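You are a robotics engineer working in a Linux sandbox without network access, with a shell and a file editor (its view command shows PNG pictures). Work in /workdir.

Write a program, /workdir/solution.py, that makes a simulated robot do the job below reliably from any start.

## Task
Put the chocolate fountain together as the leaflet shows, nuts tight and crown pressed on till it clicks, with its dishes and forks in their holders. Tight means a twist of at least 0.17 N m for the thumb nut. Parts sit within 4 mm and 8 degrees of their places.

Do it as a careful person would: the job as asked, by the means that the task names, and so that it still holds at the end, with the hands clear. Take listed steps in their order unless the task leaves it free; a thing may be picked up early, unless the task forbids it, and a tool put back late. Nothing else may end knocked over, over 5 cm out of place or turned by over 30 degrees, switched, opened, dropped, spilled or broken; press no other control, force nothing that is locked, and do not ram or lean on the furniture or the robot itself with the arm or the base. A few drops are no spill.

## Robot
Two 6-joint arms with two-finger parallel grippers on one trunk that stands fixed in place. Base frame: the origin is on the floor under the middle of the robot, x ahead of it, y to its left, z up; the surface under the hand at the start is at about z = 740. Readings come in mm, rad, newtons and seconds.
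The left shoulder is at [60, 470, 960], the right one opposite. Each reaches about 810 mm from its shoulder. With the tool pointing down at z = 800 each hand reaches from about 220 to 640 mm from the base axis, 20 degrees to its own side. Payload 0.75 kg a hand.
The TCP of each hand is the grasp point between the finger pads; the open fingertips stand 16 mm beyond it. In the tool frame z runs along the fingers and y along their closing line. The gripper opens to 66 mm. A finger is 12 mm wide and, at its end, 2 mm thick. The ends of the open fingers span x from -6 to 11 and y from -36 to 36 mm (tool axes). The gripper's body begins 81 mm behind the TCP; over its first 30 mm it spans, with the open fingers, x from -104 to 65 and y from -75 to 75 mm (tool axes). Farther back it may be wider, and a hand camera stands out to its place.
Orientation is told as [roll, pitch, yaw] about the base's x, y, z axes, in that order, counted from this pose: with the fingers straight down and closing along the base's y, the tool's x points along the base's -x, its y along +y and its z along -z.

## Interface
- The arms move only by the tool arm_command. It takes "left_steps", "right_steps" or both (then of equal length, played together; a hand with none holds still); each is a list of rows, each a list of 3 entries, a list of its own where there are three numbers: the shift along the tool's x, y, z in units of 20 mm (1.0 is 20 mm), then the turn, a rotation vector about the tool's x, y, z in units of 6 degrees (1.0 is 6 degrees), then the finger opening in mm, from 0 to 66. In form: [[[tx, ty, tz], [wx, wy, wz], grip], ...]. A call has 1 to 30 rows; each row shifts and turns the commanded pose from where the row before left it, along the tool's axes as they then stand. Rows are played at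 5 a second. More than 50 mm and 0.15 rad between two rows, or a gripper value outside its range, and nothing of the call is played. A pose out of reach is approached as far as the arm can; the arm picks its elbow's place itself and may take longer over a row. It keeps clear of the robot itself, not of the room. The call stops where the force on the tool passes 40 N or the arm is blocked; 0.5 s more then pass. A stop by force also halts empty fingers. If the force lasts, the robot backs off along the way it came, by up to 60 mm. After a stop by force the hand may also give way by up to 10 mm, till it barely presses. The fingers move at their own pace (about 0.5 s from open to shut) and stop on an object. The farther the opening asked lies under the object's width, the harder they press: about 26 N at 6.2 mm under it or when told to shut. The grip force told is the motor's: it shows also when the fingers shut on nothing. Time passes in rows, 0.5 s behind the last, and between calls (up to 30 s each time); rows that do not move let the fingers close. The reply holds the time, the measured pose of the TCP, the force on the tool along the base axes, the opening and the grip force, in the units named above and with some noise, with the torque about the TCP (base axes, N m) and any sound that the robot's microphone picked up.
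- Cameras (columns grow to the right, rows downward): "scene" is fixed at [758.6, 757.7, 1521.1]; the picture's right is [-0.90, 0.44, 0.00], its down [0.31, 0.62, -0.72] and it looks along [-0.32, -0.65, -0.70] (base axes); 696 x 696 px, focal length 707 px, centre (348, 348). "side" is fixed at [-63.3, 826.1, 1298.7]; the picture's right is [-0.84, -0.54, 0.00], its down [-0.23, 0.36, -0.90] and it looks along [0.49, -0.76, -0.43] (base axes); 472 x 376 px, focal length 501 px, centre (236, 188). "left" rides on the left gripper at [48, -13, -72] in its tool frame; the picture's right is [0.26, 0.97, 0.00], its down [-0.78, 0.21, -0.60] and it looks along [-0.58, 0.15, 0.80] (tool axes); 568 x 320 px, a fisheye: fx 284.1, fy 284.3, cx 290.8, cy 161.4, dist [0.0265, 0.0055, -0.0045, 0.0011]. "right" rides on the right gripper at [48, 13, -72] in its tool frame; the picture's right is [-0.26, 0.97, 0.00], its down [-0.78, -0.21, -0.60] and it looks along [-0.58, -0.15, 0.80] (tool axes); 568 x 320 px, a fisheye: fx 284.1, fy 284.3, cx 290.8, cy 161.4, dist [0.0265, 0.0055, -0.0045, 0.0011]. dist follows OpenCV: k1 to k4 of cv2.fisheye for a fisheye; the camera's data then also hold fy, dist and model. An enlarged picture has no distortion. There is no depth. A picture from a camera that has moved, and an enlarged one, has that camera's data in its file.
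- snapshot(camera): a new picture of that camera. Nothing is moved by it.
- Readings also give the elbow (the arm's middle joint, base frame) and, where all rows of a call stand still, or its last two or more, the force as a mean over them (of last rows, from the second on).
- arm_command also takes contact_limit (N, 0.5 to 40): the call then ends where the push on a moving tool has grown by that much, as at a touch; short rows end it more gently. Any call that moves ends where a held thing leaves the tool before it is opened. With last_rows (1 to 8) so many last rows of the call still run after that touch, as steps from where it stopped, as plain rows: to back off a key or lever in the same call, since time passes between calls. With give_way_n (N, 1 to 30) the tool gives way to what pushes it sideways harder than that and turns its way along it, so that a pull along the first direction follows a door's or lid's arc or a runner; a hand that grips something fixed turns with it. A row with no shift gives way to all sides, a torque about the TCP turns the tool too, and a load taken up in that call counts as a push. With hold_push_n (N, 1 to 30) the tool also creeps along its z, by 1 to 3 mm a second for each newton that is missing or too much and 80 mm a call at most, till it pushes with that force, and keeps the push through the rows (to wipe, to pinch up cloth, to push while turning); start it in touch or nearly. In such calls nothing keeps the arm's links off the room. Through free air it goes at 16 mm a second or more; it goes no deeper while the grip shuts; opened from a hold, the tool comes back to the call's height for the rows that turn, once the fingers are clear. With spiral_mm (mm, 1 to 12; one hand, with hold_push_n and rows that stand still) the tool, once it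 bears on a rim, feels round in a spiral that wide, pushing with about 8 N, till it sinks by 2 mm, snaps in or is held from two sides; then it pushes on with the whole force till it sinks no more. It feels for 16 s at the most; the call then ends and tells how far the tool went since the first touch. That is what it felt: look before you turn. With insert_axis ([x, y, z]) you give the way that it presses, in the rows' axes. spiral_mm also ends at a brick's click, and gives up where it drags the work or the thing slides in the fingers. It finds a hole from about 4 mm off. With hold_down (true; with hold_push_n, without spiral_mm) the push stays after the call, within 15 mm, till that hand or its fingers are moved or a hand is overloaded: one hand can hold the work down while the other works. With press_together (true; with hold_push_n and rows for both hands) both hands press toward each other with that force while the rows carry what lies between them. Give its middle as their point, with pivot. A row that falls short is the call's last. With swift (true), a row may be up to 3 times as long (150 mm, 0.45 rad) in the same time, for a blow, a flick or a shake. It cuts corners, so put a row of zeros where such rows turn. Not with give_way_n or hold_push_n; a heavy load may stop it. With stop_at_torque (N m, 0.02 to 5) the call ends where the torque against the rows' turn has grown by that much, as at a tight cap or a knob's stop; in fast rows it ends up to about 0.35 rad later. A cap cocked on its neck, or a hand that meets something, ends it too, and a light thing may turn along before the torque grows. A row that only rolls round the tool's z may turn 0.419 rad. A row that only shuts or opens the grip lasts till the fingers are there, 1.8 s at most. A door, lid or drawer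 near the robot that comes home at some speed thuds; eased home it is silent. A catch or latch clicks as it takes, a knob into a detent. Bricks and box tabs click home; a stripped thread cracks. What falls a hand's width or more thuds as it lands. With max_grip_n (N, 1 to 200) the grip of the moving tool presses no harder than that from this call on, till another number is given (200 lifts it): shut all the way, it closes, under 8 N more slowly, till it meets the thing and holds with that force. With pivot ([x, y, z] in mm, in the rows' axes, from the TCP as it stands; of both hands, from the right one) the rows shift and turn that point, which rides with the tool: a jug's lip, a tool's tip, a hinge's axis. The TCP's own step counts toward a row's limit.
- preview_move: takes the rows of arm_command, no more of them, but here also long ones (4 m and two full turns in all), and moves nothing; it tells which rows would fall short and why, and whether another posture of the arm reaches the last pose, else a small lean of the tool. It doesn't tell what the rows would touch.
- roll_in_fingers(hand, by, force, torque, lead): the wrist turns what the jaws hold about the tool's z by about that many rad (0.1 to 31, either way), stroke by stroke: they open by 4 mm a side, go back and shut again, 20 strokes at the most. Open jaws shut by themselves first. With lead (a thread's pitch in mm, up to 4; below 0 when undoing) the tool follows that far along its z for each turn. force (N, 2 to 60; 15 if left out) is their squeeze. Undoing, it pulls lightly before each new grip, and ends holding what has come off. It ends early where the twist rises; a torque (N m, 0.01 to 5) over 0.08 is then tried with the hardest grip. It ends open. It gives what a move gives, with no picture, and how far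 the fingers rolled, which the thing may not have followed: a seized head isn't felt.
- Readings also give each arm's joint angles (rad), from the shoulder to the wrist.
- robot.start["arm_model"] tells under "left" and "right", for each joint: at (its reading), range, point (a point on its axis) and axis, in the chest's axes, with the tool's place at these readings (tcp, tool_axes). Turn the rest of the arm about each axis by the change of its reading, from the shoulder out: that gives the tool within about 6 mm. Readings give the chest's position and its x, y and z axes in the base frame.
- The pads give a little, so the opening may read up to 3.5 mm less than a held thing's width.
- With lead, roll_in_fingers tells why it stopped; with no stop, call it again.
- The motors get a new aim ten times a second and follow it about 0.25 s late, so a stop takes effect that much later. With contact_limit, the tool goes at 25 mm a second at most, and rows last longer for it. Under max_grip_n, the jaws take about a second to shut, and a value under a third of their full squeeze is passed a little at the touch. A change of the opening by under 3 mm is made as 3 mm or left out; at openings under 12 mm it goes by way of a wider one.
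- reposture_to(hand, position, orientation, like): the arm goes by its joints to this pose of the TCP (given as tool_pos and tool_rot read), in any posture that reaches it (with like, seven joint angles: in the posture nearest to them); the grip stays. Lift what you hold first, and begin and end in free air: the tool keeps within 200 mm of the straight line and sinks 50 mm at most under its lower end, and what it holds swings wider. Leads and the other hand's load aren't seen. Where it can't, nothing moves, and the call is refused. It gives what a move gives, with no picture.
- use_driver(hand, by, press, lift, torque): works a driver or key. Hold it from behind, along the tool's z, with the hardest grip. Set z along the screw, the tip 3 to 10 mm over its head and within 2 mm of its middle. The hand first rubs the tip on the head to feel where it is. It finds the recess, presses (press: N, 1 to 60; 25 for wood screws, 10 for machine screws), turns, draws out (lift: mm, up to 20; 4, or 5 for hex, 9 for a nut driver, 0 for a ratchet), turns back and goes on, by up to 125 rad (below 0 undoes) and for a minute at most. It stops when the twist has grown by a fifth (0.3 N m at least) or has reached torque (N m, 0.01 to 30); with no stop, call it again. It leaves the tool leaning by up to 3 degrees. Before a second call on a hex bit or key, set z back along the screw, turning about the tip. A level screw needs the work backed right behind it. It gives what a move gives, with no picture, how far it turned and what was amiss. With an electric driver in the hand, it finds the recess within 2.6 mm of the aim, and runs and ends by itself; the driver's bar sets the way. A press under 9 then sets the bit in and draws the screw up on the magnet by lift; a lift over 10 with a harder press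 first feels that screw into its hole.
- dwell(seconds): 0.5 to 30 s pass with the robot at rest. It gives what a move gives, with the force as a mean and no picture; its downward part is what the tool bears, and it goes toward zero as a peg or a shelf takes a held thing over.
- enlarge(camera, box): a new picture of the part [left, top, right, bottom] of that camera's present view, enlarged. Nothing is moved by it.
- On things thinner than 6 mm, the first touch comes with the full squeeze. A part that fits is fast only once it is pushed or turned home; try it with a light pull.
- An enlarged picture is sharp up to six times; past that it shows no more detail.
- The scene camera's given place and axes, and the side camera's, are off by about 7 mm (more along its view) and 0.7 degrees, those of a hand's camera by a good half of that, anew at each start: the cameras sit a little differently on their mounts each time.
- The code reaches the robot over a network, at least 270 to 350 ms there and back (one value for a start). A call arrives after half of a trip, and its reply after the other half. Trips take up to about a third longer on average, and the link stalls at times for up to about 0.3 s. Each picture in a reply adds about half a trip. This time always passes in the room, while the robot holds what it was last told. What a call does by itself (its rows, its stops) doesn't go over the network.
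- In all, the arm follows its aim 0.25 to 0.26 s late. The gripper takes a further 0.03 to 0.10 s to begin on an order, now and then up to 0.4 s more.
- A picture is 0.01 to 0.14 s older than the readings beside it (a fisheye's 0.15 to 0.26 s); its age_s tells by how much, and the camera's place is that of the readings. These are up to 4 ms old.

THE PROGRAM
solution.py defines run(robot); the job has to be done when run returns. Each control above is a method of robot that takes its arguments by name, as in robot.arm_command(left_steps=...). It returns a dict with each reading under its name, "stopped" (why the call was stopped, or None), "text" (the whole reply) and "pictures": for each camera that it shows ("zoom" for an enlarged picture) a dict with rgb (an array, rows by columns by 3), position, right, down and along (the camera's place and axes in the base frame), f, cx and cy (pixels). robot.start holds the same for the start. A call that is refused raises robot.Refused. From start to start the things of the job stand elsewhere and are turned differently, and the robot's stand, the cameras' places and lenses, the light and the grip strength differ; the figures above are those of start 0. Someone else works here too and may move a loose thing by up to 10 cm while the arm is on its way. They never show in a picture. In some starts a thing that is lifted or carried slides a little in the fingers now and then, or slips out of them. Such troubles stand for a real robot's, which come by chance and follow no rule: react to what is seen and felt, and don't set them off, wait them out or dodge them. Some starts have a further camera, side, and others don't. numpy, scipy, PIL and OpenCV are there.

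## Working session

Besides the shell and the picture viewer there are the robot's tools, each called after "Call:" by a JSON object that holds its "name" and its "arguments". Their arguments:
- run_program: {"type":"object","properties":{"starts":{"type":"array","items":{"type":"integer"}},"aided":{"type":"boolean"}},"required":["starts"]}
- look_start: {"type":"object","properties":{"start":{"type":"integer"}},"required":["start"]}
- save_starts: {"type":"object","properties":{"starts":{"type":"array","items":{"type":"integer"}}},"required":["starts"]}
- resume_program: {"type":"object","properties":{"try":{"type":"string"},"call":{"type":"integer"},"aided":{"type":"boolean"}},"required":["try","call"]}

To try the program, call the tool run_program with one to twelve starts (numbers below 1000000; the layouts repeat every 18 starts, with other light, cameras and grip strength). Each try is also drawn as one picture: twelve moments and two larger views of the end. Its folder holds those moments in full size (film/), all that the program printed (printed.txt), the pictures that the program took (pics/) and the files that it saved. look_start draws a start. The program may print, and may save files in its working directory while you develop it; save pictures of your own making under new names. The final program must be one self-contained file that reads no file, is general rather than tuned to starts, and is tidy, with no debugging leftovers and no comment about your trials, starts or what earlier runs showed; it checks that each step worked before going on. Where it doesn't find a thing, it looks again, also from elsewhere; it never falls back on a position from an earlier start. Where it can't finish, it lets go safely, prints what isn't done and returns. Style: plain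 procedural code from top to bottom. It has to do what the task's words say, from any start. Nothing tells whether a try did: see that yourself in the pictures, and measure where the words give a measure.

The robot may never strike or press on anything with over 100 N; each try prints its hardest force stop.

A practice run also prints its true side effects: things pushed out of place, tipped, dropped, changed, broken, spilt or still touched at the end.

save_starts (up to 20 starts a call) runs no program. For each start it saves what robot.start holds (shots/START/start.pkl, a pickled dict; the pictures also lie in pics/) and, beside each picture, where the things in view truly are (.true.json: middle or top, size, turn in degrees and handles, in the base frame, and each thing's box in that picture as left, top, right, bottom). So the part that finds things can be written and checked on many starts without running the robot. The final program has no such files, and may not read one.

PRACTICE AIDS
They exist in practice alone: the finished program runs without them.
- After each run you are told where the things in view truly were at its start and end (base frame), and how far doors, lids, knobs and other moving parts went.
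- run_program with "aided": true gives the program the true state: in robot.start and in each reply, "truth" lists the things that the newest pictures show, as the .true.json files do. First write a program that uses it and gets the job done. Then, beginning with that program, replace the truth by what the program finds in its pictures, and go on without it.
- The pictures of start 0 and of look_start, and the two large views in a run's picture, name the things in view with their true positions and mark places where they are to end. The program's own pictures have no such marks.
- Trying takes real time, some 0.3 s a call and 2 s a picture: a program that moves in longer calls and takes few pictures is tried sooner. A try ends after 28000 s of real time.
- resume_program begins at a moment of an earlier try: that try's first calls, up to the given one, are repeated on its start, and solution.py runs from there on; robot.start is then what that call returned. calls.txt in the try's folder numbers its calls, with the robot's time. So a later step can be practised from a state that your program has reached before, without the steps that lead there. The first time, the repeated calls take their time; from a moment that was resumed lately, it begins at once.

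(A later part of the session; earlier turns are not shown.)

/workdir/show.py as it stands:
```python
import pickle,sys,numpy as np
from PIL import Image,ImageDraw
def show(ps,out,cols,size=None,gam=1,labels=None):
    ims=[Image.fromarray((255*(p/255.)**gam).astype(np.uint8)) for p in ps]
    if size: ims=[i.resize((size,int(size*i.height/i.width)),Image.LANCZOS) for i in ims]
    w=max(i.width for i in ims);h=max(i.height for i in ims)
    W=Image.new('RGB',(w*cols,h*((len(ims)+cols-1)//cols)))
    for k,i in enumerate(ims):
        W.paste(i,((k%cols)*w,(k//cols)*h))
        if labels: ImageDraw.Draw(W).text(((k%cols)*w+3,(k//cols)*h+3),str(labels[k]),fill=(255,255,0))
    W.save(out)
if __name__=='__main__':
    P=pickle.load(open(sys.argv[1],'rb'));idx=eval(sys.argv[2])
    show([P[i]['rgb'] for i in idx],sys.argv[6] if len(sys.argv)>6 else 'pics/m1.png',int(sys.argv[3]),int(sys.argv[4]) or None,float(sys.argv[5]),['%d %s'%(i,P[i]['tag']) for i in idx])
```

```bash
cd /workdir && cat src/50_moves.py src/70_grasps.py src/45_room.py
```

```text
# ---------------------------------------------------------------- moving

class Trouble(Exception):
    """A step did not work out."""


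link = {"heard": ""}
PARKINGS = {"left": np.array([(0.25, -0.45, 1.85, 0, 1.5, 0), (0.25, -0.8, 2.4, 0, 1.3, 0), (1.2, -0.8, 2.4, 0, 1.3, 0)]),
            "right": np.array([(-0.05, -0.45, 1.85, 0, 1.5, 0)])}


def read(reply):
    for hand, arm in arms.items():
        roll, pitch, yaw = reply[hand + "_tool_rot"]
        arm["q"] = motor_angles(hand, frame(reply[hand + "_tool_pos"], turn(EZ * yaw) @ turn(EY * pitch) @ turn(EX * roll) @ DOWN))
        arm["width"] = reply[hand + "_width"]
        if arm["holds"] is not None:
            arm["holds"]["pose"] = tool_pose(hand) @ arm["holds"]["in hand"]
    link["reply"] = reply
    link["heard"] += str(reply.get("heard", ""))
    return reply


def reposture(hand, q):
    """Go by the joints to an aim that is then known exactly."""
    M = links(hand, q)[2]
    angles = Rotation.from_matrix(M[:3, :3] @ DOWN).as_euler("xyz")
    read(link["robot"].reposture_to(hand=hand, position=M[:3, 3].tolist(), orientation=angles.tolist()))
    arms[hand]["aim"] = q


def forget(thing):
    """Strike a thing off, to be looked for anew, first where it was last."""
    things[:] = [t for t in things if t is not thing]
    last_seen[thing["name"]] = carry(thing["pose"], SHAPES[thing["name"]]["middle"])


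def lose(hand):
    forget(arms[hand]["holds"])
    arms[hand]["holds"] = None


def send(hand, aims, grip=None):
    """Play a row for each aim, given as motor angles; rows that are too long are split."""
    arm = arms[hand]
    grip = float(arm["grip"] if grip is None else np.clip(grip, 0, 66))
    rows, here = [], links(hand, arm["aim"])[2]
    for q in aims:
        goal, start = links(hand, q)[2], here
        step = inverse(start) @ goal
        count = int(max(norm(step[:3, 3]) / 49, norm(turn_of(step[:3, :3])) / 0.147)) + 1
        for k in range(count):
            there = blend(start, goal, (k + 1) / count)
            step, here = inverse(here) @ there, there
            rows.append([(step[:3, 3] / 20).tolist(), (turn_of(step[:3, :3]) / (6 * RAD)).tolist(), grip])
    arm["aim"], arm["grip"] = np.array(aims[-1]), grip
    for k in range(0, len(rows), 30):
        reply = read(link["robot"].arm_command(**{hand + "_steps": rows[k:k + 30]}))
        if reply["stopped"] or "out of reach" in reply["text"]:
            arm["aim"] = arm["q"] + lag(hand, arm["q"], 0)
            if "left the tool" in reply["text"] and arm["holds"] is not None:
                lose(hand)
            raise Trouble("the %s arm was %s" % (hand, reply["stopped"] or "out of reach"))


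def lag(hand, q, way):
    """How far the aim must lead each joint against sag and friction when it turns one way (1), the other (-1) or rests."""
    arm = arms[hand]
    load = np.ones(6)
    load[1] = 0.1 + 0.9 * gravity_torques(hand, q)[1] / 8
    return (arm["sag"] + way * arm["rub"]) * load


def follow(hand, path, grip=None, free=True, rest=True):
    """Make the joints pass through a path and rest at its end. A free move also teaches their sag and friction."""
    arm = arms[hand]
    ways = np.clip(np.diff(np.vstack([arm["q"], path]), axis=0) / [0.0006, 0.0012, 0.0015, 0.002, 0.002, 0.002], -1, 1)
    aims = [q + lag(hand, q, way) for q, way in zip(path, ways)]
    send(hand, aims + [aims[-1], path[-1] + lag(hand, path[-1], 0)] * rest, grip)
    miss = np.clip(path[-1] - arm["q"], -0.012, 0.012)
    if free:
        moving = np.abs(ways[-1]) > 0.99
        arm["sag"] += miss * np.where(moving, 0.4, [0.4, 0, 0.3, 0.4, 0.4, 0.4])
        arm["rub"][1:3] = np.maximum(arm["rub"] + 0.4 * miss * ways[-1] * moving, 0.003)[1:3]


def miss_of(hand, M, point):
    """How far a point that rides on the tool is from where it would be with the tool at M, and by what angle."""
    here = tool_pose(hand)
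    return carry(here, point) - carry(M, point), norm(turn_of(here[:3, :3] @ M[:3, :3].T))


def settle(hand, M, slack=0.7, point=TIP, tries=5):
    """Correct the arm's trailing until the tool is at a pose."""
    q = angles_for(hand, M)
    for _ in range(tries):
        off, angle = miss_of(hand, M, point)
        if norm(off * [1, 1, 0.6]) < slack and angle < slack * 0.6 * RAD:
            break
        follow(hand, [q])


def straight(hand, M, step=12.0, start=None):
    """The joint angles along a straight line of the tool, slowing at its end."""
    start = tool_pose(hand) if start is None else start
    count = int(max(norm(M[:3, 3] - start[:3, 3]), 200 * norm(turn_of(M[:3, :3] @ start[:3, :3].T))) / step) + 1
    return [angles_for(hand, blend(start, M, t)) for t in list((np.arange(count) + 0.7) / count) + [1]]


def glide(hand, M, step=12.0, grip=None, free=True):
    follow(hand, straight(hand, M, step), grip, free)


def riding_points(hand, opening=None):
    arm = arms[hand]
    points = hand_points(hand, arm["width"] if opening is None else opening)
    return points if arm["holds"] is None else np.vstack([points, carry(arm["holds"]["in hand"], thing_points(arm["holds"]))])


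def travel(hand, q, grip=None):
    """Go to some joint angles on a free route, with a held thing kept level and the other arm out of the way."""
    arm = arms[hand]
    if q is not arm["parked"]:
        park(OTHER[hand])
    points, blocks = riding_points(hand, max(arm["width"], grip or 0)), obstacles(hand)
    load = None if arm["holds"] is None else carry(arm["holds"]["in hand"], SHAPES[arm["holds"]["name"]]["middle"])
    for margin in (28, 12, 4) if clearance(hand, q, points, blocks) > 0 else ():
        path = route(hand, arm["q"], q, points, blocks, load, margin)
        if path is not None:
            break
    else:
        raise Trouble("there is no free way for the %s arm" % hand)
    path = np.vstack([arm["q"], path])
    eased = [0.7 * path[0] + 0.3 * path[1]] + list(path[1:-1]) + [0.3 * path[-2] + 0.7 * path[-1], 0.07 * path[-2] + 0.93 * path[-1], q]
    follow(hand, eased, grip)
    if norm(miss_of(hand, true_pose(hand, q), TIP)[0]) > 20:
        raise Trouble("the %s arm did not get to its goal" % hand)


def park(hand):
    arm = arms[hand]
    if norm(arm["q"] - arm["parked"]) > 0.2:
        travel(hand, arm["parked"])
        reposture(hand, arm["aim"])


def park_both():
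    for hand in HANDS:
        park(hand)


def grip_at(hand, opening):
    """Move only the fingers; gives the width at which they come to rest."""
    send(hand, [arms[hand]["aim"]], opening)
    return arms[hand]["width"]


# ---------------------------------------------------------------- choosing a grasp

PAD, CORNER, BITE = np.array([3.4, 0, 8.0]), np.array([8.04, 0, 15.7]), np.array([3.4, 0, 11.5])
STAND_OFF, RISE, CRAMPED = 70, 50, 100


def pinch(tilt, low, aside=0.0):
    """The tool's pose in a thing's frame: the pads on its axis, or aside of it, and the fingertips down to a height."""
    R = tool_axes(0, tilt * RAD)
    return frame(np.append(EY[:2] * aside - (R @ PAD)[:2], low - (R @ CORNER)[2]), R)


def kind(width, opening, low, tilts, spare_tilts, asides=(0,), step=15):
    """A thing's width where it is gripped, how far to open, its usual and its spare grasps, and their turns about its axis."""
    usual, spare = ([pinch(*grasp) for grasp in itertools.product(some, low, asides)] for some in (tilts, spare_tilts))
    return {"width": width, "opening": opening, "grasps": usual, "spare": spare, "yaws": np.arange(0, 360, step) * RAD}


KINDS = {
    "bowl": kind(2.7, 26, [22.5], (0, 15, 30), (-15, 45), (93.7, -93.7)),
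    "tower": kind(26.9, 60, [143], (35, 45, 55, 25), (65, 75)),
    "nut": kind(24.4, 36, [5.5], [34], (20, 5)),
    "auger": kind(12.7, 40, [174], (70, 65, 75, 60), (50, 85)),
    "large tier": kind(45, 66, [23.5], (55, 58, 52), (35, 15)),
    "medium tier": kind(39, 62, [23.5], (50, 55, 45), (30, 10)),
    "small tier": kind(34, 58, [23.5], (50, 55, 45), (30, 10)),
    "crown": kind(38.5, 62, [15], (50, 55, 45), (60, 70, 25)),
    "dish": kind(51, 66, [15], (0, 15, 30), (45, 55)),
    "fork": kind(11.7, 32, [130], (45, 58), (70, 82), step=5),
}
KINDS["fork"]["grasps"] += [pinch(65, 144), pinch(70, 144)]


def backed(M, by):
    return M @ frame((0, 0, -by))


def awkwardness(hand, M, rise, opening, blocks):
    """A cost of a tool pose with the way in along the fingers and the way up; infinite where a joint or the room runs out."""
    if M[2, 2] > 0.1:
        return np.inf
    poses = [M, backed(M, STAND_OFF / 2), backed(M, STAND_OFF), shifted(M, EZ * rise / 2), shifted(M, EZ * rise)]
    points, angles, margin, space = hand_points(hand, opening), [], np.inf, np.inf
    for pose in poses:
        angles.append(angles_for(hand, pose))
        margin = min(margin, within_range(angles[-1]))
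        space = min(space, clearance(hand, angles[-1], points, blocks)) if margin > -0.06 else -np.inf
        if space < -1.5:
            return np.inf
    cost = 3 * np.exp(-margin / 0.15) + 4 * np.exp(-space / 8) + 0.25 * abs(angles[0][3]) + 0.15 * abs(angles[0][5])
    return cost + CRAMPED * (margin < 0 or space < 1.5)


def costs_round(hand, thing, pose, grasp, rise, opening, axis=EZ):
    """The cost of a grasp of a thing at a pose, for each turn about an axis through its middle."""
    blocks, middle = obstacles(hand, [thing], other_arm=False), carry(pose, SHAPES[thing["name"]]["middle"])
    poses = [turned(pose @ grasp, axis * yaw, middle) for yaw in KINDS[thing["name"]]["yaws"]]
    return np.array([awkwardness(hand, M, rise, opening, blocks) for M in poses])


def has_fallen(thing):
    """Whether a thing is tipped or has come to rest on top of something."""
    return is_tipped(thing) or thing["pose"][2, 3] > (TRAY_TOP if thing["name"] == "fork" else 0) + 5


def grasps_for(thing):
    """A thing's usual grasps; for a fallen one also spare, shallower and rolled-over ones, counted from its lowest side."""
    spec, R = KINDS[thing["name"]], thing["pose"][:3, :3]
    if not has_fallen(thing):
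        return spec["grasps"]
    lowest = upright((0, 0, 0), np.arctan2(-R[2, 1], -R[2, 0]))
    rolls = [np.eye(4)] + [turned(np.eye(4), EZ * np.pi, PAD)] * int(SHAPES[thing["name"]]["middle"][2] > 50)
    return [lowest @ backed(grasp, by) @ roll for by in (0, 5) for roll in rolls for grasp in spec["grasps"] + spec["spare"]]


def plan_carry(hand, thing, goal, descent):
    """The easiest way for a hand to take a thing to a goal: its cost, the grasp and the goal."""
    spec, best = KINDS[thing["name"]], (CRAMPED, None, goal)
    for rank, grasp in enumerate(grasps_for(thing)):
        take = costs_round(hand, thing, thing["pose"], grasp, RISE, spec["opening"], thing["pose"][:3, 2]) + 0.12 * rank
        if take.min() >= best[0]:
            continue
        leave = costs_round(hand, thing, goal, grasp, descent, release_opening(thing))
        costs = take + (np.minimum(leave, np.roll(leave, len(leave) // 2)) if thing["name"] in TWOFOLD else leave.min())
        if costs.min() < best[0]:
            best = (costs.min(), upright((0, 0, 0), spec["yaws"][costs.argmin()]) @ grasp, goal)
    return best


def release_opening(thing):
    return min(KINDS[thing["name"]]["width"] + (7 if thing["name"] == "nut" else 15), 66)


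def plan_righting(hand, nut, goal):
    """The easiest way to take a tipped nut across its rim and set it down so that it falls flat, upper face up."""
    middle, axis = carry(nut["pose"], SHAPES["nut"]["middle"]), nut["pose"][:3, 2]
    axis = axis * np.sign(axis @ [-0.3, 0, 1])
    lean, best = np.arccos(axis[2]), (CRAMPED, None, goal)
    blocks = obstacles(hand, [nut], other_arm=False)
    for way, tilt, out in itertools.product((1, -1), (28, 20, 14), (0, 3)):
        left = max(lean - (tilt + 36) * RAD, 0)
        down = turned(nut["pose"], unit(np.cross(axis, EZ)) * (lean - left), middle)
        down = shifted(down, goal[:3, 3] + EZ * (8 * np.cos(left) + 13.2 * np.sin(left)) - middle)
        R = tool_axes(np.arctan2(-way * axis[1], -way * axis[0]), way * tilt * RAD)
        M = frame(middle + out * axis - R @ BITE, R)
        cost = awkwardness(hand, M, RISE, KINDS["nut"]["opening"], blocks) + 2 * left
        if cost < best[0]:
            cost += costs_round(hand, nut, down, inverse(nut["pose"]) @ M, RISE, release_opening(nut)).min()
            best = min(best, (cost, inverse(nut["pose"]) @ M, down), key=lambda plan: plan[0])
    return best


def free_spots(thing):
    """Poses where a thing could be parked: empty holes for a slender one, else free places on the mat, first between the arms."""
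    name = thing["name"]
    if name in SLENDER:
        return empty_holes(name, thing)
    blocks, rated = np.vstack([bulk_of(t) for t in things if t is not thing]), []
    blocks[:, 5] = -1e4
    radius = norm(thing_points(thing)[:, :2], axis=1).max()
    for p in move_grid((EX, 180, 20), (EY, 440, 20)):
        space = min(distances(p[None] + 5 * EZ, blocks).min() - radius, 70)
        if space > 12 and MAT_EDGE + 18 < p[0] - radius and p[0] + radius / 2 < 174 and abs(p[1]) + radius / 2 < 489:
            rated.append((norm(p - [-160, 0, 0]) - 4 * space + 500 * (space < 22), p))
    places = []
    for _, p in sorted(rated, key=lambda r: r[0]):
        if len(places) < 12 and all(norm(p - other) > 45 for other in places):
            places.append(p)
    return [upright(p, yaw_of(thing["pose"]) + yaw * RAD) for p in places for yaw in ((0, 60, 120) if name in TWOFOLD else [0])]


def plan_direct(thing, goal, descent):
    """The cost, grasp, goal and hand of the easiest way to get a thing to a goal."""
    if is_tipped(thing) and thing["name"] in TWOFOLD + ("nut",):
        return (CRAMPED,)
    return min([(*plan_carry(hand, thing, goal, descent), hand) for hand in HANDS], key=lambda plan: plan[0])


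def plan_relay(thing, goal, descent):
    """The like for a first move to a spot from where a hand can take the thing on to the goal."""
    plans, righting = [(CRAMPED,)], thing["name"] == "nut" and is_tipped(thing)
    for spot in free_spots(thing):
        if norm((spot - goal)[:3, 3]) < 15 or len(plans) > 4:
            continue
        pose, thing["pose"] = thing["pose"], spot
        onward = plan_direct(thing, goal, descent)[0]
        thing["pose"] = pose
        for hand in HANDS if onward < CRAMPED else ():
            cost, *way = plan_righting(hand, thing, spot) if righting else plan_carry(hand, thing, spot, RISE)
            if cost < CRAMPED:
                plans.append((cost + onward, *way, hand))
    return min(plans, key=lambda plan: plan[0])


# ---------------------------------------------------------------- room to move in

things, last_seen = [], {}
room = {"name": "room", "pose": np.eye(4)}
ROBOT_BODY = np.array([block(0, 0, 850, -40, 0, (216, 900))] + [block(135, 0, 870, *SHOULDER[hand][:2]) for hand in HANDS])


def surface_points(pieces, step=9):
    points = []
    for corners in pieces:
        for a, b, c in corners[ConvexHull(corners).simplices]:
            n = int(max(norm(b - a), norm(c - a), norm(c - b)) / step * 2) + 1
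            points += [a + (b - a) * i / n + (c - a) * j / n for i in range(n + 1) for j in range(n + 1 - i)]
    points = np.vstack(list(pieces) + [points])
    return np.vstack(list(pieces) + [points[np.unique(np.round(points / step), axis=0, return_index=True)[1]]])


FINGER_POINTS = surface_points(finger_pieces(1e-3), 6)
BODY_POINTS = {hand: surface_points(body_pieces(hand), 13) for hand in HANDS}


def hand_points(hand, opening):
    return np.vstack([FINGER_POINTS + np.sign(FINGER_POINTS[:, 1:2]) * EY * opening / 2, BODY_POINTS[hand]])


def thing_points(thing):
    """Points on the outside of a thing, in its own frame."""
    a = np.arange(20)[:, None] * np.pi / 10
    around = np.hstack([np.cos(a), np.sin(a)])
    return np.vstack([np.column_stack([around * r + np.sign(around) * (hx, hy) + (x, y), z + 0 * a])
                      for x, y, hx, hy, r, _, z0, z1, _ in SHAPES[thing["name"]]["bulk"]
                      for z in np.linspace(z0, z1, int((z1 - z0) / 25) + 2)])


def is_tipped(thing):
    return lean_of(thing["pose"]) > (12 if thing["name"] in SLENDER else 4) * RAD


def bulk_of(thing, pose=None):
    """The blocks that a thing fills; for a tipped thing one box round it."""
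    pose = thing["pose"] if pose is None else pose
    if is_tipped(dict(thing, pose=pose)):
        along = upright((0, 0, 0), np.arctan2(pose[1, 2], pose[0, 2]))
        P = carry(inverse(along) @ pose, thing_points(thing))
        low, high = P.min(0), P.max(0)
        return np.array([(*block(0, low[2], high[2], *carry(along, (low + high) / 2)[:2], (high - low)[:2] / 2)[:8], yaw_of(along))])
    bulk = SHAPES[thing["name"]]["bulk"].copy()
    middles = carry(pose, np.column_stack([bulk[:, :2], bulk[:, 7]]))
    bulk[:, :2], bulk[:, 8] = middles[:, :2], yaw_of(pose)
    bulk[:, 6:8] += middles[:, 2:] - bulk[:, 7:8]
    return bulk


def arm_line(hand, q):
    """Points along the upper arm and the forearm."""
    points = carry(stand_of(hand), links(hand, q)[0][1:4])
    return np.vstack([np.linspace(points[0], points[1], 6)[2:], np.linspace(points[1], points[2], 9)[1:]])


def obstacles(hand, skip=(), other_arm=True):
    """The blocks that a hand has to keep clear of."""
    platform = (*block(0, -100, 85, *carry(stand_of(hand), -40 * EX)[:2], (200, 900))[:8], yaw_of(stand_of(hand)))
    blocks = [[platform]] + [bulk_of(t) for t in [room] + things if not any(t is s for s in list(skip) + [arms[hand]["holds"]])]
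    if other_arm:
        other = OTHER[hand]
        balls = [(p, 55) for p in arm_line(other, arms[other]["q"])]
        balls += [(carry(tool_pose(other), p), r) for p, r in (((0, 0, -25), 55), ((0, -40, -96), 55), ((0, 40, -96), 55),
                                                               ((-85, 0, -118), 50), ((50, 0, -82), 30), ((-10, 0, -160), 55))]
        blocks.append([block(r, p[2] - r, p[2] + r, *p[:2]) for p, r in balls])
    return np.vstack(blocks)


def distances(P, blocks):
    """From each point to each block; below zero inside."""
    x, y, hx, hy, r, hollow, z0, z1, yaw = blocks.T
    dx, dy, z = P[:, :1] - x, P[:, 1:2] - y, P[:, 2:]
    u, v = np.abs(dx * np.cos(yaw) + dy * np.sin(yaw)) - hx, np.abs(dy * np.cos(yaw) - dx * np.sin(yaw)) - hy
    d = np.hypot(np.maximum(u, 0), np.maximum(v, 0)) + np.minimum(np.maximum(u, v), 0)
    side, up = np.maximum(d - r, hollow - d), np.maximum(z - z1, z0 - z)
    return np.hypot(np.maximum(side, 0), np.maximum(up, 0)) + np.minimum(np.maximum(side, up), 0)


def gap(P, blocks, most=60):
    """The least distance between some points and some blocks, up to most."""
    middle = (P.min(0) + P.max(0)) / 2
    near = distances(middle[None], blocks)[0] < norm(P - middle, axis=1).max() + most
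    return min(most, distances(P, blocks[near]).min()) if near.any() else most


def clearance(hand, q, points, blocks):
    """How far the arm, with some points that ride on its tool, is from the blocks and from where the robot guards its body."""
    return min(gap(carry(true_pose(hand, q), points), blocks), gap(arm_line(hand, q), blocks, 100) - 40,
               gap(carry(links(hand, q)[2], points), ROBOT_BODY) - 3)


def leg(hand, a, b, level):
    """Joint angles from a to b: straight through the joints, or so that a held thing only turns about the vertical."""
    count = int(np.max(np.abs(b - a) * [20, 20, 15, 8, 9, 8])) + 1
    path = np.linspace(a, b, count + 1)
    if not level:
        return path[1:]
    A, B = links(hand, a)[2], links(hand, b)[2]
    heading = yaw_of(B @ inverse(A))
    for angle in (heading, heading - np.sign(heading) * 2 * np.pi):
        count = max(count, int(abs(angle) * 9) + 1)
        path, tipped = np.linspace(a, b, count + 1), turned(B, -EZ * angle)
        for q, t in zip(path, np.linspace(0, 1, count + 1)):
            q[3:] = wrist_angles(q, turn(EZ * angle * t) @ blend(A, tipped, t)[:3, :3])
        if path[:, 4].min() > 0.2 and np.abs(path[:, 3:]).max() < 2.95 and np.abs(np.diff(path, axis=0)).max() < 0.5:
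            return path[1:]
    return None


def drawn_back(hand, q, up, back):
    """The same attitude with the wrist raised and drawn toward the shoulder."""
    M = links(hand, q)[2]
    wrist = M[:3, 3] - M[:3, 2] * HAND_LENGTH - SHOULDER[hand]
    height = min(wrist[2] + up, 400)
    out = np.clip(norm(wrist[:2]) - back, 200, np.sqrt(580 ** 2 - height ** 2))
    return motor_angles(hand, shifted(M, np.append(unit(wrist[:2]) * out, height) - wrist))


def route(hand, start, goal, points, blocks, load, margin):
    """A path of joint angles that keeps a margin from the blocks, or None. A load, given by its middle, stays low and over the table."""
    ends = [(true_pose(hand, q)[:3, 3], clearance(hand, q, points, blocks) - 3) for q in (start, goal)]
    known = {}

    def free(q):
        p = true_pose(hand, q)[:3, 3]
        return clearance(hand, q, points, blocks) > min([margin] + [space + 0.15 * norm(p - end) for end, space in ends])

    def clear_leg(a, b):
        key = a.tobytes() + b.tobytes()
        if key not in known:
            path = leg(hand, a, b, load is not None)
            known[key] = path if path is not None and all(free(q) for q in path[::-1]) else None
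        return known[key]

    def ways_out(q):
        detours = [drawn_back(hand, q, up, back) for up in (0, 40, 80, 150, 260) for back in (0, 60, 120, 200) if up or back]
        return [q] + [d for d in detours if within_range(d) > -0.05]

    def risk(q):
        x, y, z = carry(true_pose(hand, q), load)
        return z / 150 + (max(MAT_EDGE + 45 - x, 0) + max(abs(y) - 440, 0)) / 20

    def cost(stops):
        length = sum(norm((b - a) * [2, 2, 1.5, 0.5, 0.7, 0.4]) for a, b in zip(stops, stops[1:]))
        return length + (0 if load is None else risk(stops[1]) + risk(stops[2]))

    for stops in sorted(([start, a, b, goal] for a, b in itertools.product(ways_out(start), ways_out(goal))), key=cost):
        legs = [(a, b) for a, b in zip(stops, stops[1:]) if a is not b]
        if all(clear_leg(*pair) is not None for pair in legs[:1] + legs[:0:-1]):
            return np.vstack([clear_leg(*pair) for pair in legs])
    return None
```

```bash
cd /workdir; cat dev/lib.py dev/full.py ed.py; cat ovs.py
```

```text
import pickle, time, os, sys, base64, re
np.set_printoptions(suppress=True, linewidth=200, precision=2)
DEV = {'n': 0, 'calls': 0, 'views': 0, 'verbose': False}
LOG = open('log.txt', 'w')
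def now(): return link['reply']['time_s']
class Enough(BaseException): pass
def say(*a):
    print('[%.0f]' % now(), *a, file=LOG, flush=True)
    if a[0] in ('TROUBLE', 'CLEARING') and not isinstance(a[-1], Trouble):
        import traceback; traceback.print_exc(file=LOG); print('BUG', repr(a[-1]))
    if a[0] == 'CLEARING': print('[%.0f] clearing' % now(), str(a[2])[:90])
    if a[0] == 'TROUBLE':
        print('[%.0f]' % now(), str(a[1])[:90])
        say('  at', *[(h, arms[h]['q'], tool_pose(h)[:3, 3], force(h), arms[h]['width']) for h in HANDS if h + '_ft_force' in link['reply']])
        DEV['troubles'] = DEV.get('troubles', 99) - 1
        if DEV['troubles'] < 0: checkpoint('trouble'); raise Enough
def ptxt(M): return '%s lean %s yaw %.2f' % (M[:3, 3], M[:2, 2] / RAD, yaw_of(M) / RAD)
def draw(im, uvs, col=(0, 255, 0)):
    for p in uvs:
        if abs(p[0]) < 5000 and abs(p[1]) < 5000: cv2.circle(im, (int(round(p[0] * 16)), int(round(p[1] * 16))), 12, col, -1, cv2.LINE_AA, 4)
    return im
def snap(view, parts, tag, screens=()):
    im = (255 * (view['rgb'] / 255) ** 0.75).astype(np.uint8)
    for k, (s, M) in enumerate(parts): draw(im, seen_edges(view, s, M, list(screens) + [p for i, p in enumerate(parts) if i != k])[1])
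    DEV['n'] += 1; os.makedirs('ov', exist_ok=True)
    cv2.imwrite('ov/%03d_%s_%s.jpg' % (DEV['n'], view.get('name'), tag.replace(' ', '_')), im[..., ::-1])
_look = look
def look(name, points=None):
    v = _look(name, points)
    v['id'] = DEV['views']; DEV['views'] += 1
    with open('views.pkl', 'ab') as f:
        pickle.dump([{'id': v['id'], 't': now(), 'name': name, 'png': cv2.imencode('.png', v['rgb'])[1], 'view': {k: x for k, x in v.items() if k not in ('rgb', 'soft')},
                      'things': [(t['name'], t['pose'].copy()) for t in things]}], f)
    return v
_find_camera = find_camera
def find_camera(view, doubt):
    b = _find_camera(view, doubt)
    if b and not DEV['verbose']: pass
    elif b: say('cam', view['name'], 'v%d' % view['id'], 'found %.2f n %d' % (b['found'], b['count']), 'shift', carry(b['pose'], [0, 0, 70]) - [0, 0, 70], turn_of(b['pose'][:3, :3]) / RAD)
    else: say('cam', view['name'], 'v%d' % view['id'], 'FAILED')
    snap(view, fixed_parts(), 'cam', loose_screens())
    return b
class Counting:
    def __init__(s, robot): 
        s.r = robot; s.start = robot.start; s.Refused = robot.Refused
        if 500 <= int(re.findall(r'\d+', os.getcwd())[-1]) < 1000: s.start['pictures'].pop('side', None)
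    def __getattr__(s, k):
        f = getattr(s.r, k)
        def g(**kw):
            r = f(**kw); DEV['calls'] += 1; DEV['truth'] = r.get('truth', [])
            odd = [l for l in r['text'].split('\n') if l and not re.match(r'(time_s|left_|right_|chest |(left|right) joints allow|truth|stopped|stops so far)', l)]
            if odd and k not in ('enlarge', 'snapshot'): print('   TEXT', [l[:160] for l in odd], file=LOG)
            return r
        return g
def checkpoint(tag):
    cams = {k: {a: b for a, b in v.items() if not isinstance(a, tuple) and a != 'soft'} for k, v in cameras.items()}
    pickle.dump((arms, things, cams, DEV['calls'], link['reply']['time_s'], STEPS, link['heard'], room, last_seen), open('cp_%s.pkl' % tag, 'wb')); say('CHECKPOINT', tag, 'call', DEV['calls'])
def restore(robot, path):
    a, t, c, n, _, *more = pickle.load(open(path, 'rb'))
    if more:
        for mine, old in zip(STEPS, more[0]): mine.update({k: v for k, v in old.items() if k in ('thing', 'finished', 'hand', 'before')})
        link['heard'] = more[1]
    if len(more) > 2: room.update(more[2]); last_seen.update(more[3])
    arms.update(a); things.extend(t); cameras.update(c); link['robot'] = robot; DEV['calls'] = n
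    link['reply'] = {'time_s': _}
    for h in HANDS: arms[h].setdefault('parked', PARKINGS[h][0])
NAMES = {'fountain bowl': 'bowl', 'fountain tower': 'tower', 'fountain auger': 'auger', 'large fountain tier': 'large tier', 'medium fountain tier': 'medium tier',
         'small fountain tier': 'small tier', 'sprinkle dish': 'dish', 'dipping fork': 'fork', 'thumb nut': 'nut', 'fountain crown': 'crown'}
def things_from_truth(start):
    import json, glob
    T = {}
    for f in glob.glob('/workdir/shots/%d/pics/*.true.json' % (start % 18)):
        for x in json.load(open(f))['things']: T[x['name'], tuple(x['centre'])] = x
    B = np.array([x['centre'] for x in T.values() if x['name'] == 'fountain base'][0], float); B[2] = 752
    for x in T.values():
        if x['name'] in NAMES:
            n = NAMES[x['name']]; p = np.array(x['centre']) - B; p[2] = 0
            things.append({'name': n, 'pose': upright(p, (x['yaw'] + 90) * RAD)})
job = run
def run(robot):
    try: main(Counting(robot))
    except Enough: print('ENOUGH')
def rep(tag, thing, vb):
    view, b = vb
    say(tag, view['name'], 'v%d' % view['id'], 'found %.2f n %d' % (b['found'], b['count']), ptxt(b['pose']), 'sd', np.sqrt(np.diag(b['cov']))[:3], np.sqrt(np.diag(b['cov']))[3:] / RAD)
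    snap(view, [(SHAPES[thing['name']], b['pose'])], tag, thing_screens(thing))
def force(h): return np.array(link['reply'][h + '_ft_force'])
def note(tag, thing, view, b): rep(tag + ' ' + thing['name'], thing, (view, b))
def ext(t, cam='scene'):
    v = look(cam, extent(t, 15)); rep('ext', t, (v, fit([(SHAPES[t['name']], np.eye(4))], t['pose'], [v], [3, 3, 3, .05, .05, .05], screens=thing_screens(t))))
def note_scene(view, b, thing):
    c = thing['pose'][:3, 3]
    say('  scene', view['name'], 'found %.2f n %d' % (b['found'], b['count']), carry(b['pose'], c) - c, 'sd', np.sqrt(np.diag(b['cov']))[:3])
    snap(view, [(s, b['pose'] @ M) for s, M in fixed_parts(thing)], 'scene', loose_screens())
def brief(on=True):
    global note, note_scene
    def note(tag, thing, view, b):
        if tag != 'measure' or b['found'] < .6: say(tag, thing['name'], view['name'], 'o%d %.2f n%d' % (DEV['n'] + 1, b['found'], b['count']), ptxt(b['pose']))
        snap(view, [(SHAPES[thing['name']], b['pose'])], tag, thing_screens(thing))
    def note_scene(view, b, thing): pass
def tq(h): return np.array(link['reply'][h+'_wrist_torque'])
def heading_of(M): return np.arctan2(-M[0,1],M[1,1])
def tru(name):
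    return [{k:v for k,v in x.items() if k not in('box','name','size')} for x in link['reply'].get('truth',[]) if name in x['name']]
def tru(name):
    return [(x['centre'], x['yaw'], x['tilt'], x['foot_top_z']) for x in link['reply'].get('truth',[]) if name in x['name']]
def jt(h):
    q=arms[h]['q'];M=links(h,q)[2];J=joint_rates(h,q,M[:3,3]);r=link['reply']
    return J[:3].T@np.array(r[h+'_ft_force'])/1000+J[3:].T@np.array(r[h+'_wrist_torque'])
brief()
def main(robot):
    DEV["troubles"] = 4
    job(robot)
def sub(f,a,b):
    import glob
    f=glob.glob('src/%s*'%f)[0] if '/' not in f else f
    s=open(f).read(); assert s.count(a)==1,(f,a,s.count(a))
    open(f,'w').write(s.replace(a,b))
def func(f,name,new):
    import glob,re
    f=glob.glob('src/%s*'%f)[0] if '/' not in f else f
    s=open(f).read(); a=s.index('def %s('%name); m=re.search(r'\n\n\n(?=\S)',s[a:]); b=a+m.start()+1 if m else len(s)
    open(f,'w').write(s[:a]+new.strip('\n')+'\n'+s[b:] if new.strip() else s[:a]+s[b+2:])
import sys,glob,cv2,os
from show import show
run=sorted(glob.glob('runs/%s*'%sys.argv[1]))[0] if sys.argv[1]!='-' else sorted(glob.glob('runs/*'))[-1]
fs=sorted(glob.glob(run+'/ov/*.jpg'))
if len(sys.argv)<3: print(*[os.path.basename(f) for f in fs]);sys.exit()
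idx=list(eval(sys.argv[2]));fs=[f for i in idx for f in fs if int(os.path.basename(f)[:3])==i]
show([cv2.imread(f)[...,::-1] for f in fs],'pics/m1.png',int(sys.argv[3]),int(sys.argv[4]) if len(sys.argv)>4 else None,1,[os.path.basename(f)[:-4] for f in fs])
```

```bash
cd /workdir && ls runs/044_start534; cat runs/044_start534/printed.txt; cat runs/044_start534/calls.txt | head -40 | cut -c1-300
```

```text
calls.txt
film
film.png
log.txt
ov
pics
printed.txt
solution.py
views.pkl
Stopped: the right arm was stopped in row 14 (right hand): the arm was blocked; the commanded pose is now the measured one
[64] clearing the right arm was stopped in row 5 (right hand): the arm was blocked; the commanded pose i
[66] clearing the right arm was stopped in row 4 (right hand): the arm was blocked; the commanded pose i
[70] clearing the right arm was stopped in row 1 (right hand): the arm was blocked; the commanded pose i
[73] clearing the right arm was stopped in row 1 (right hand): the arm was blocked; the commanded pose i
Not done: bowl, tower, nut, nut, auger, large tier, medium tier, small tier, crown, dish, dish, fork, fork, fork, fork
1 2.5 s reposture_to
2 4.6 s reposture_to
3 5.0 s snapshot
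4 5.7 s enlarge
5 6.6 s enlarge
6 14.4 s arm_command
7 14.9 s enlarge
8 15.5 s enlarge
9 19.9 s arm_command
10 20.3 s enlarge
11 20.9 s enlarge
12 26.5 s arm_command
13 26.9 s enlarge
14 27.5 s enlarge
15 32.7 s arm_command
16 33.1 s enlarge
17 33.7 s enlarge
18 43.9 s arm_command
19 45.0 s reposture_to
20 51.3 s arm_command
21 51.7 s enlarge
22 52.3 s enlarge
23 57.3 s arm_command
24 57.6 s enlarge
25 58.2 s enlarge
26 62.0 s arm_command
27 63.9 s arm_command
28 65.6 s arm_command
29 70.1 s arm_command
30 73.2 s arm_command
```

View /workdir/runs/044_start534/film.png

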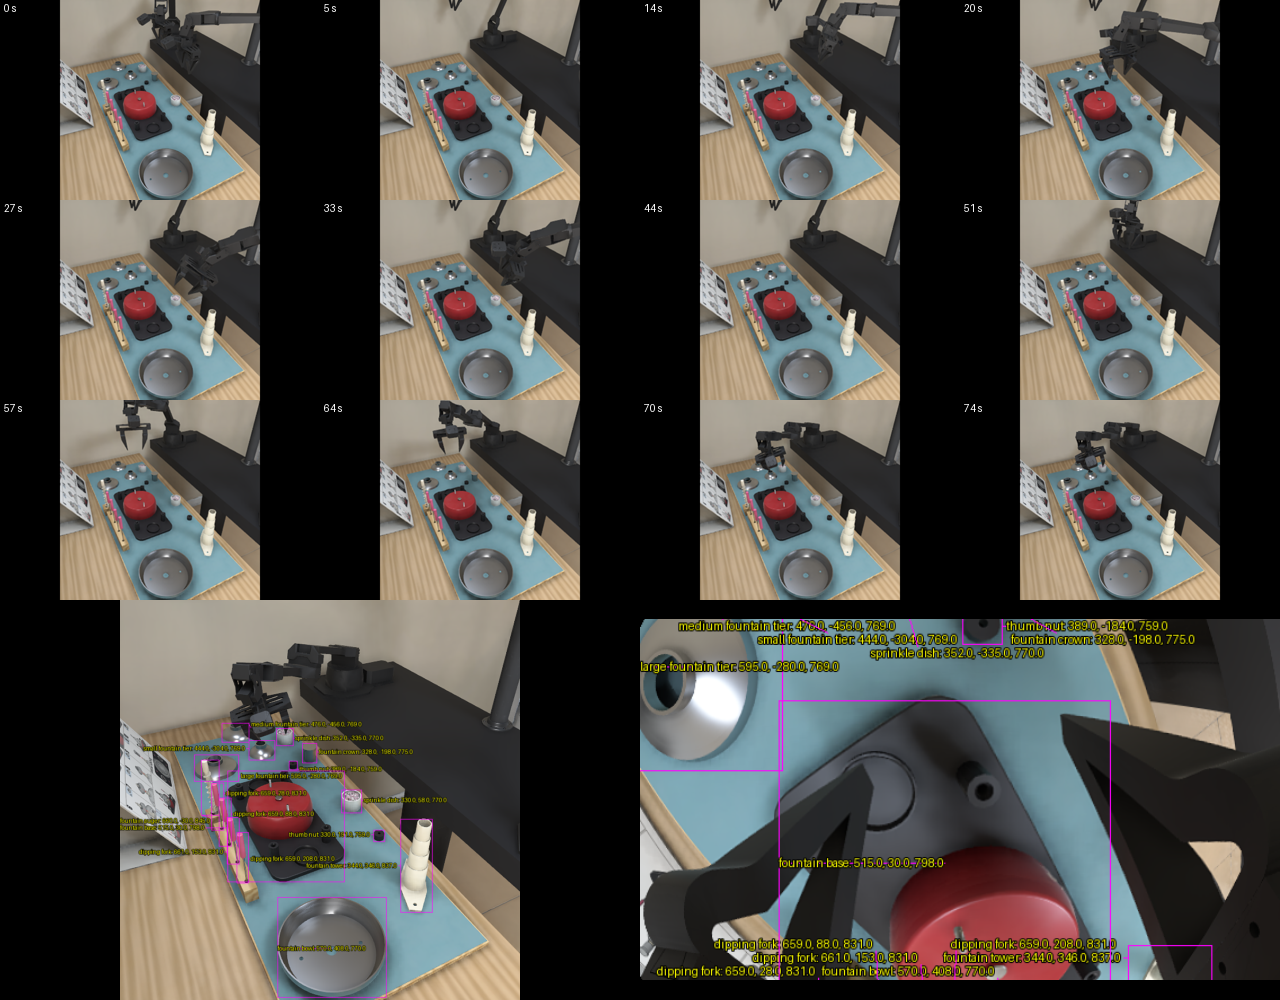

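```bash
cd /workdir && cat runs/044_start534/log.txt | cut -c1-330; cat src/40_arms.py
```

```text
[33] MOUNT left [0.94 0.94 0.76 0.62 0.76 0.75 0.55 0.6  0.75 0.64] [-0.83  1.13  2.12] lean [-0.41 -0.19] yaw 0.04
[64] CLEARING right the right arm was stopped in row 5 (right hand): the arm was blocked; the commanded pose is now the measured one
[66] CLEARING right the right arm was stopped in row 4 (right hand): the arm was blocked; the commanded pose is now the measured one
[70] CLEARING right the right arm was stopped in row 1 (right hand): the arm was blocked; the commanded pose is now the measured one
[73] CLEARING right the right arm was stopped in row 1 (right hand): the arm was blocked; the commanded pose is now the measured one


# ---------------------------------------------------------------- the arms' geometry

HANDS = ("left", "right")
OTHER = {"left": "right", "right": "left"}
SIDE = {"left": 1, "right": -1}
SHOULDER = {hand: np.array([60.0, 470 * SIDE[hand], 960]) for hand in HANDS}
UPPER_ARM, FOREARM, HAND_LENGTH, KINK = 305.9, 300.1, 199.45, 0.196
JOINT_RANGE = np.array([[-1.6, -1.7, 0.55, -2.85, 0.28, -2.85], [1.6, 1.15, 2.85, 2.85, 2.05, 2.85]])
WEIGHT_BORNE = np.array([[8, 8, 0, 0, 0, 0], [7, 7, 7, 0, 0, 0], [10] * 6])
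ERROR_SPREAD = np.array([12, 12, 5, 0.005, 0.005, 0.02] + [0.005, 0.006, 0.006, 0.035, 0.035, 0.035]
                        + [0.0007, 0.001, 0.008, 0.008] + [0.4, 0.4, 0.4, 0.008, 0.008, 0.008])

arms = {}


def links(hand, q):
    """Points on the six joints' axes, those axes, and the tool's pose."""
    waist = turn(EZ * q[0])
    fore = waist @ turn(EY * (q[1] + q[2]))
    rolled = fore @ turn(EZ * q[3])
    R = rolled @ turn(EY * q[4]) @ turn(EZ * q[5])
    elbow = SHOULDER[hand] + waist @ turn(EY * (q[1] + KINK))[:, 2] * UPPER_ARM
    wrist = elbow + fore[:, 2] * FOREARM
    return (np.array([SHOULDER[hand], SHOULDER[hand], elbow, wrist, wrist, wrist]),
            np.array([EZ, waist[:, 1], waist[:, 1], fore[:, 2], rolled[:, 1], R[:, 2]]), frame(wrist + R[:, 2] * HAND_LENGTH, R))


def joint_rates(hand, q, about):
    """Shift of a point on the hand and the hand's turn per radian of each joint: 6 x 6."""
    points, axes, _ = links(hand, q)
    return np.vstack([np.cross(axes, about - points).T, axes.T])


def wrist_angles(q, R):
    W = (turn(EZ * q[0]) @ turn(EY * (q[1] + q[2]))).T @ R
    return np.array([np.arctan2(W[1, 2], W[0, 2]), np.arccos(np.clip(W[2, 2], -1, 1)), np.arctan2(W[2, 1], -W[2, 0])])


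def motor_angles(hand, M):
    """The joint angles for a tool pose as the motors read it; out of reach the arm is stretched toward it."""
    w = M[:3, 3] - M[:3, 2] * HAND_LENGTH - SHOULDER[hand]
    d, slope = norm(w), np.arctan2(np.hypot(w[0], w[1]), w[2])
    upper = slope - np.arccos(np.clip((UPPER_ARM ** 2 + d * d - FOREARM ** 2) / (2 * UPPER_ARM * d), -1, 1))
    fore = slope + np.arccos(np.clip((FOREARM ** 2 + d * d - UPPER_ARM ** 2) / (2 * FOREARM * d), -1, 1))
    q = np.array([np.arctan2(w[1], w[0]), upper - KINK, fore - upper + KINK])
    return np.append(q, wrist_angles(q, M[:3, :3]))


def within_range(q):
    return np.min(np.minimum(q - JOINT_RANGE[0], JOINT_RANGE[1] - q))


def gravity_torques(hand, q):
    """Roughly what the weights of the upper arm, the forearm and the hand put on each joint, in N m."""
    points, axes, M = links(hand, q)
    d = np.array([(points[1] + points[2]) / 2, (points[2] + points[3]) / 2, carry(M, (-12, 0, -115))])[:, None] - points
    return (WEIGHT_BORNE * (axes[:, 1] * d[..., 0] - axes[:, 0] * d[..., 1])).sum(0) / 1000


def joint_errors(hand, q):
    """How the joints' offsets and their sag under weight add to what the motors read: 6 x 10."""
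    return np.hstack([np.eye(6), np.diag(gravity_torques(hand, q))[:, 1:5]])


def stand_of(hand):
    arm = arms[hand]
    return nudged(arm["stand"], arm["errors"][:6], np.zeros(3))


def true_angles(hand, q):
    return q + joint_errors(hand, q) @ arms[hand]["errors"][6:16]


def true_pose(hand, q):
    """Where the tool truly is, in the fountain's frame, when the motors read q."""
    return stand_of(hand) @ links(hand, true_angles(hand, q))[2]


def angles_for(hand, M):
    """What the motors must read for the tool to be at a pose in the fountain's frame."""
    true = motor_angles(hand, inverse(stand_of(hand)) @ M)
    q = 2 * true - true_angles(hand, true)
    return q + true - true_angles(hand, q)


def tool_pose(hand):
    return true_pose(hand, arms[hand]["q"])


def mount_of(hand):
    arm = arms[hand]
    return nudged(arm["mount"], arm["errors"][16:], TIP)


def learn_errors(hand, q, camera, about, cov):
    """Take into the arm's errors that its camera was found at a pose, within cov of a shift and a turn about a point."""
    arm = arms[hand]
    stand, tool = stand_of(hand), true_pose(hand, q)
    expected = tool @ mount_of(hand)
    move = camera @ inverse(expected)
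    miss = np.append(carry(move, about) - about, turn_of(move[:3, :3]))

    def rigid(R, centre):
        return np.block([[R, np.cross(R.T, about - centre).T], [np.zeros((3, 3)), R]])

    joints = np.kron(np.eye(2), stand[:3, :3]) @ joint_rates(hand, true_angles(hand, q), carry(inverse(stand), about))
    H = np.hstack([rigid(np.eye(3), np.zeros(3)), joints @ joint_errors(hand, q), rigid(tool[:3, :3], carry(tool, TIP))])
    play = joints * [0.0005, 0.001, 0.001, 0.003, 0.003, 0.003]
    S = H @ arm["cov"] @ H.T + cov + play @ play.T
    gain = arm["cov"] @ H.T @ np.linalg.inv(S)
    arm["errors"] = arm["errors"] + gain @ miss
    arm["cov"] = arm["cov"] - gain @ S @ gain.T
```

```bash
cd /workdir && python3 -c "
from show import show
import cv2,glob
fs=sorted(glob.glob('runs/044_start534/film/*'))
print(fs)
show([cv2.imread(f)[...,::-1][:420,100:560] for f in fs[7:11]],'pics/m1.png',4,460,1,fs[7:11])
"; ls runs/044_start534/pics | head -30
```

```text
['runs/044_start534/film/00_0s.png', 'runs/044_start534/film/01_5s.png', 'runs/044_start534/film/02_14s.png', 'runs/044_start534/film/03_20s.png', 'runs/044_start534/film/04_27s.png', 'runs/044_start534/film/05_33s.png', 'runs/044_start534/film/06_44s.png', 'runs/044_start534/film/07_51s.png', 'runs/044_start534/film/08_57s.png', 'runs/044_start534/film/09_64s.png', 'runs/044_start534/film/10_70s.png', 'runs/044_start534/film/11_74s.png']
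000_left.json
000_left.png
000_right.json
000_right.png
000_scene.json
000_scene.png
000_side.json
000_side.png
003_scene.json
003_scene.png
004_zoom.json
004_zoom.png
005_zoom.json
005_zoom.png
008_zoom.json
008_zoom.png
009_zoom.json
009_zoom.png
012_zoom.json
012_zoom.png
013_zoom.json
013_zoom.png
016_zoom.json
016_zoom.png
017_zoom.json
017_zoom.png
020_zoom.json
020_zoom.png
021_zoom.json
021_zoom.png
```

```bash
cd /workdir && cp solution.py sol_044_backup.py && cat > solution.py <<'E'
def run(robot):
    print(robot.start['text'][:1500])
    r = robot.dwell(seconds=1)
    print(r['text'][:1500])
    print(robot.start.get('arm_model'))
    import numpy as np
    r = robot.preview_move(right_steps=[[[0,0,-2],[0,0,0],66]])
    print(r['text'][:1500])
    r = robot.arm_command(right_steps=[[[0,0,-0.5],[0,0,0],66]]*2)
    print(r['text'][:1500])
E
```

```text
(no output)
```

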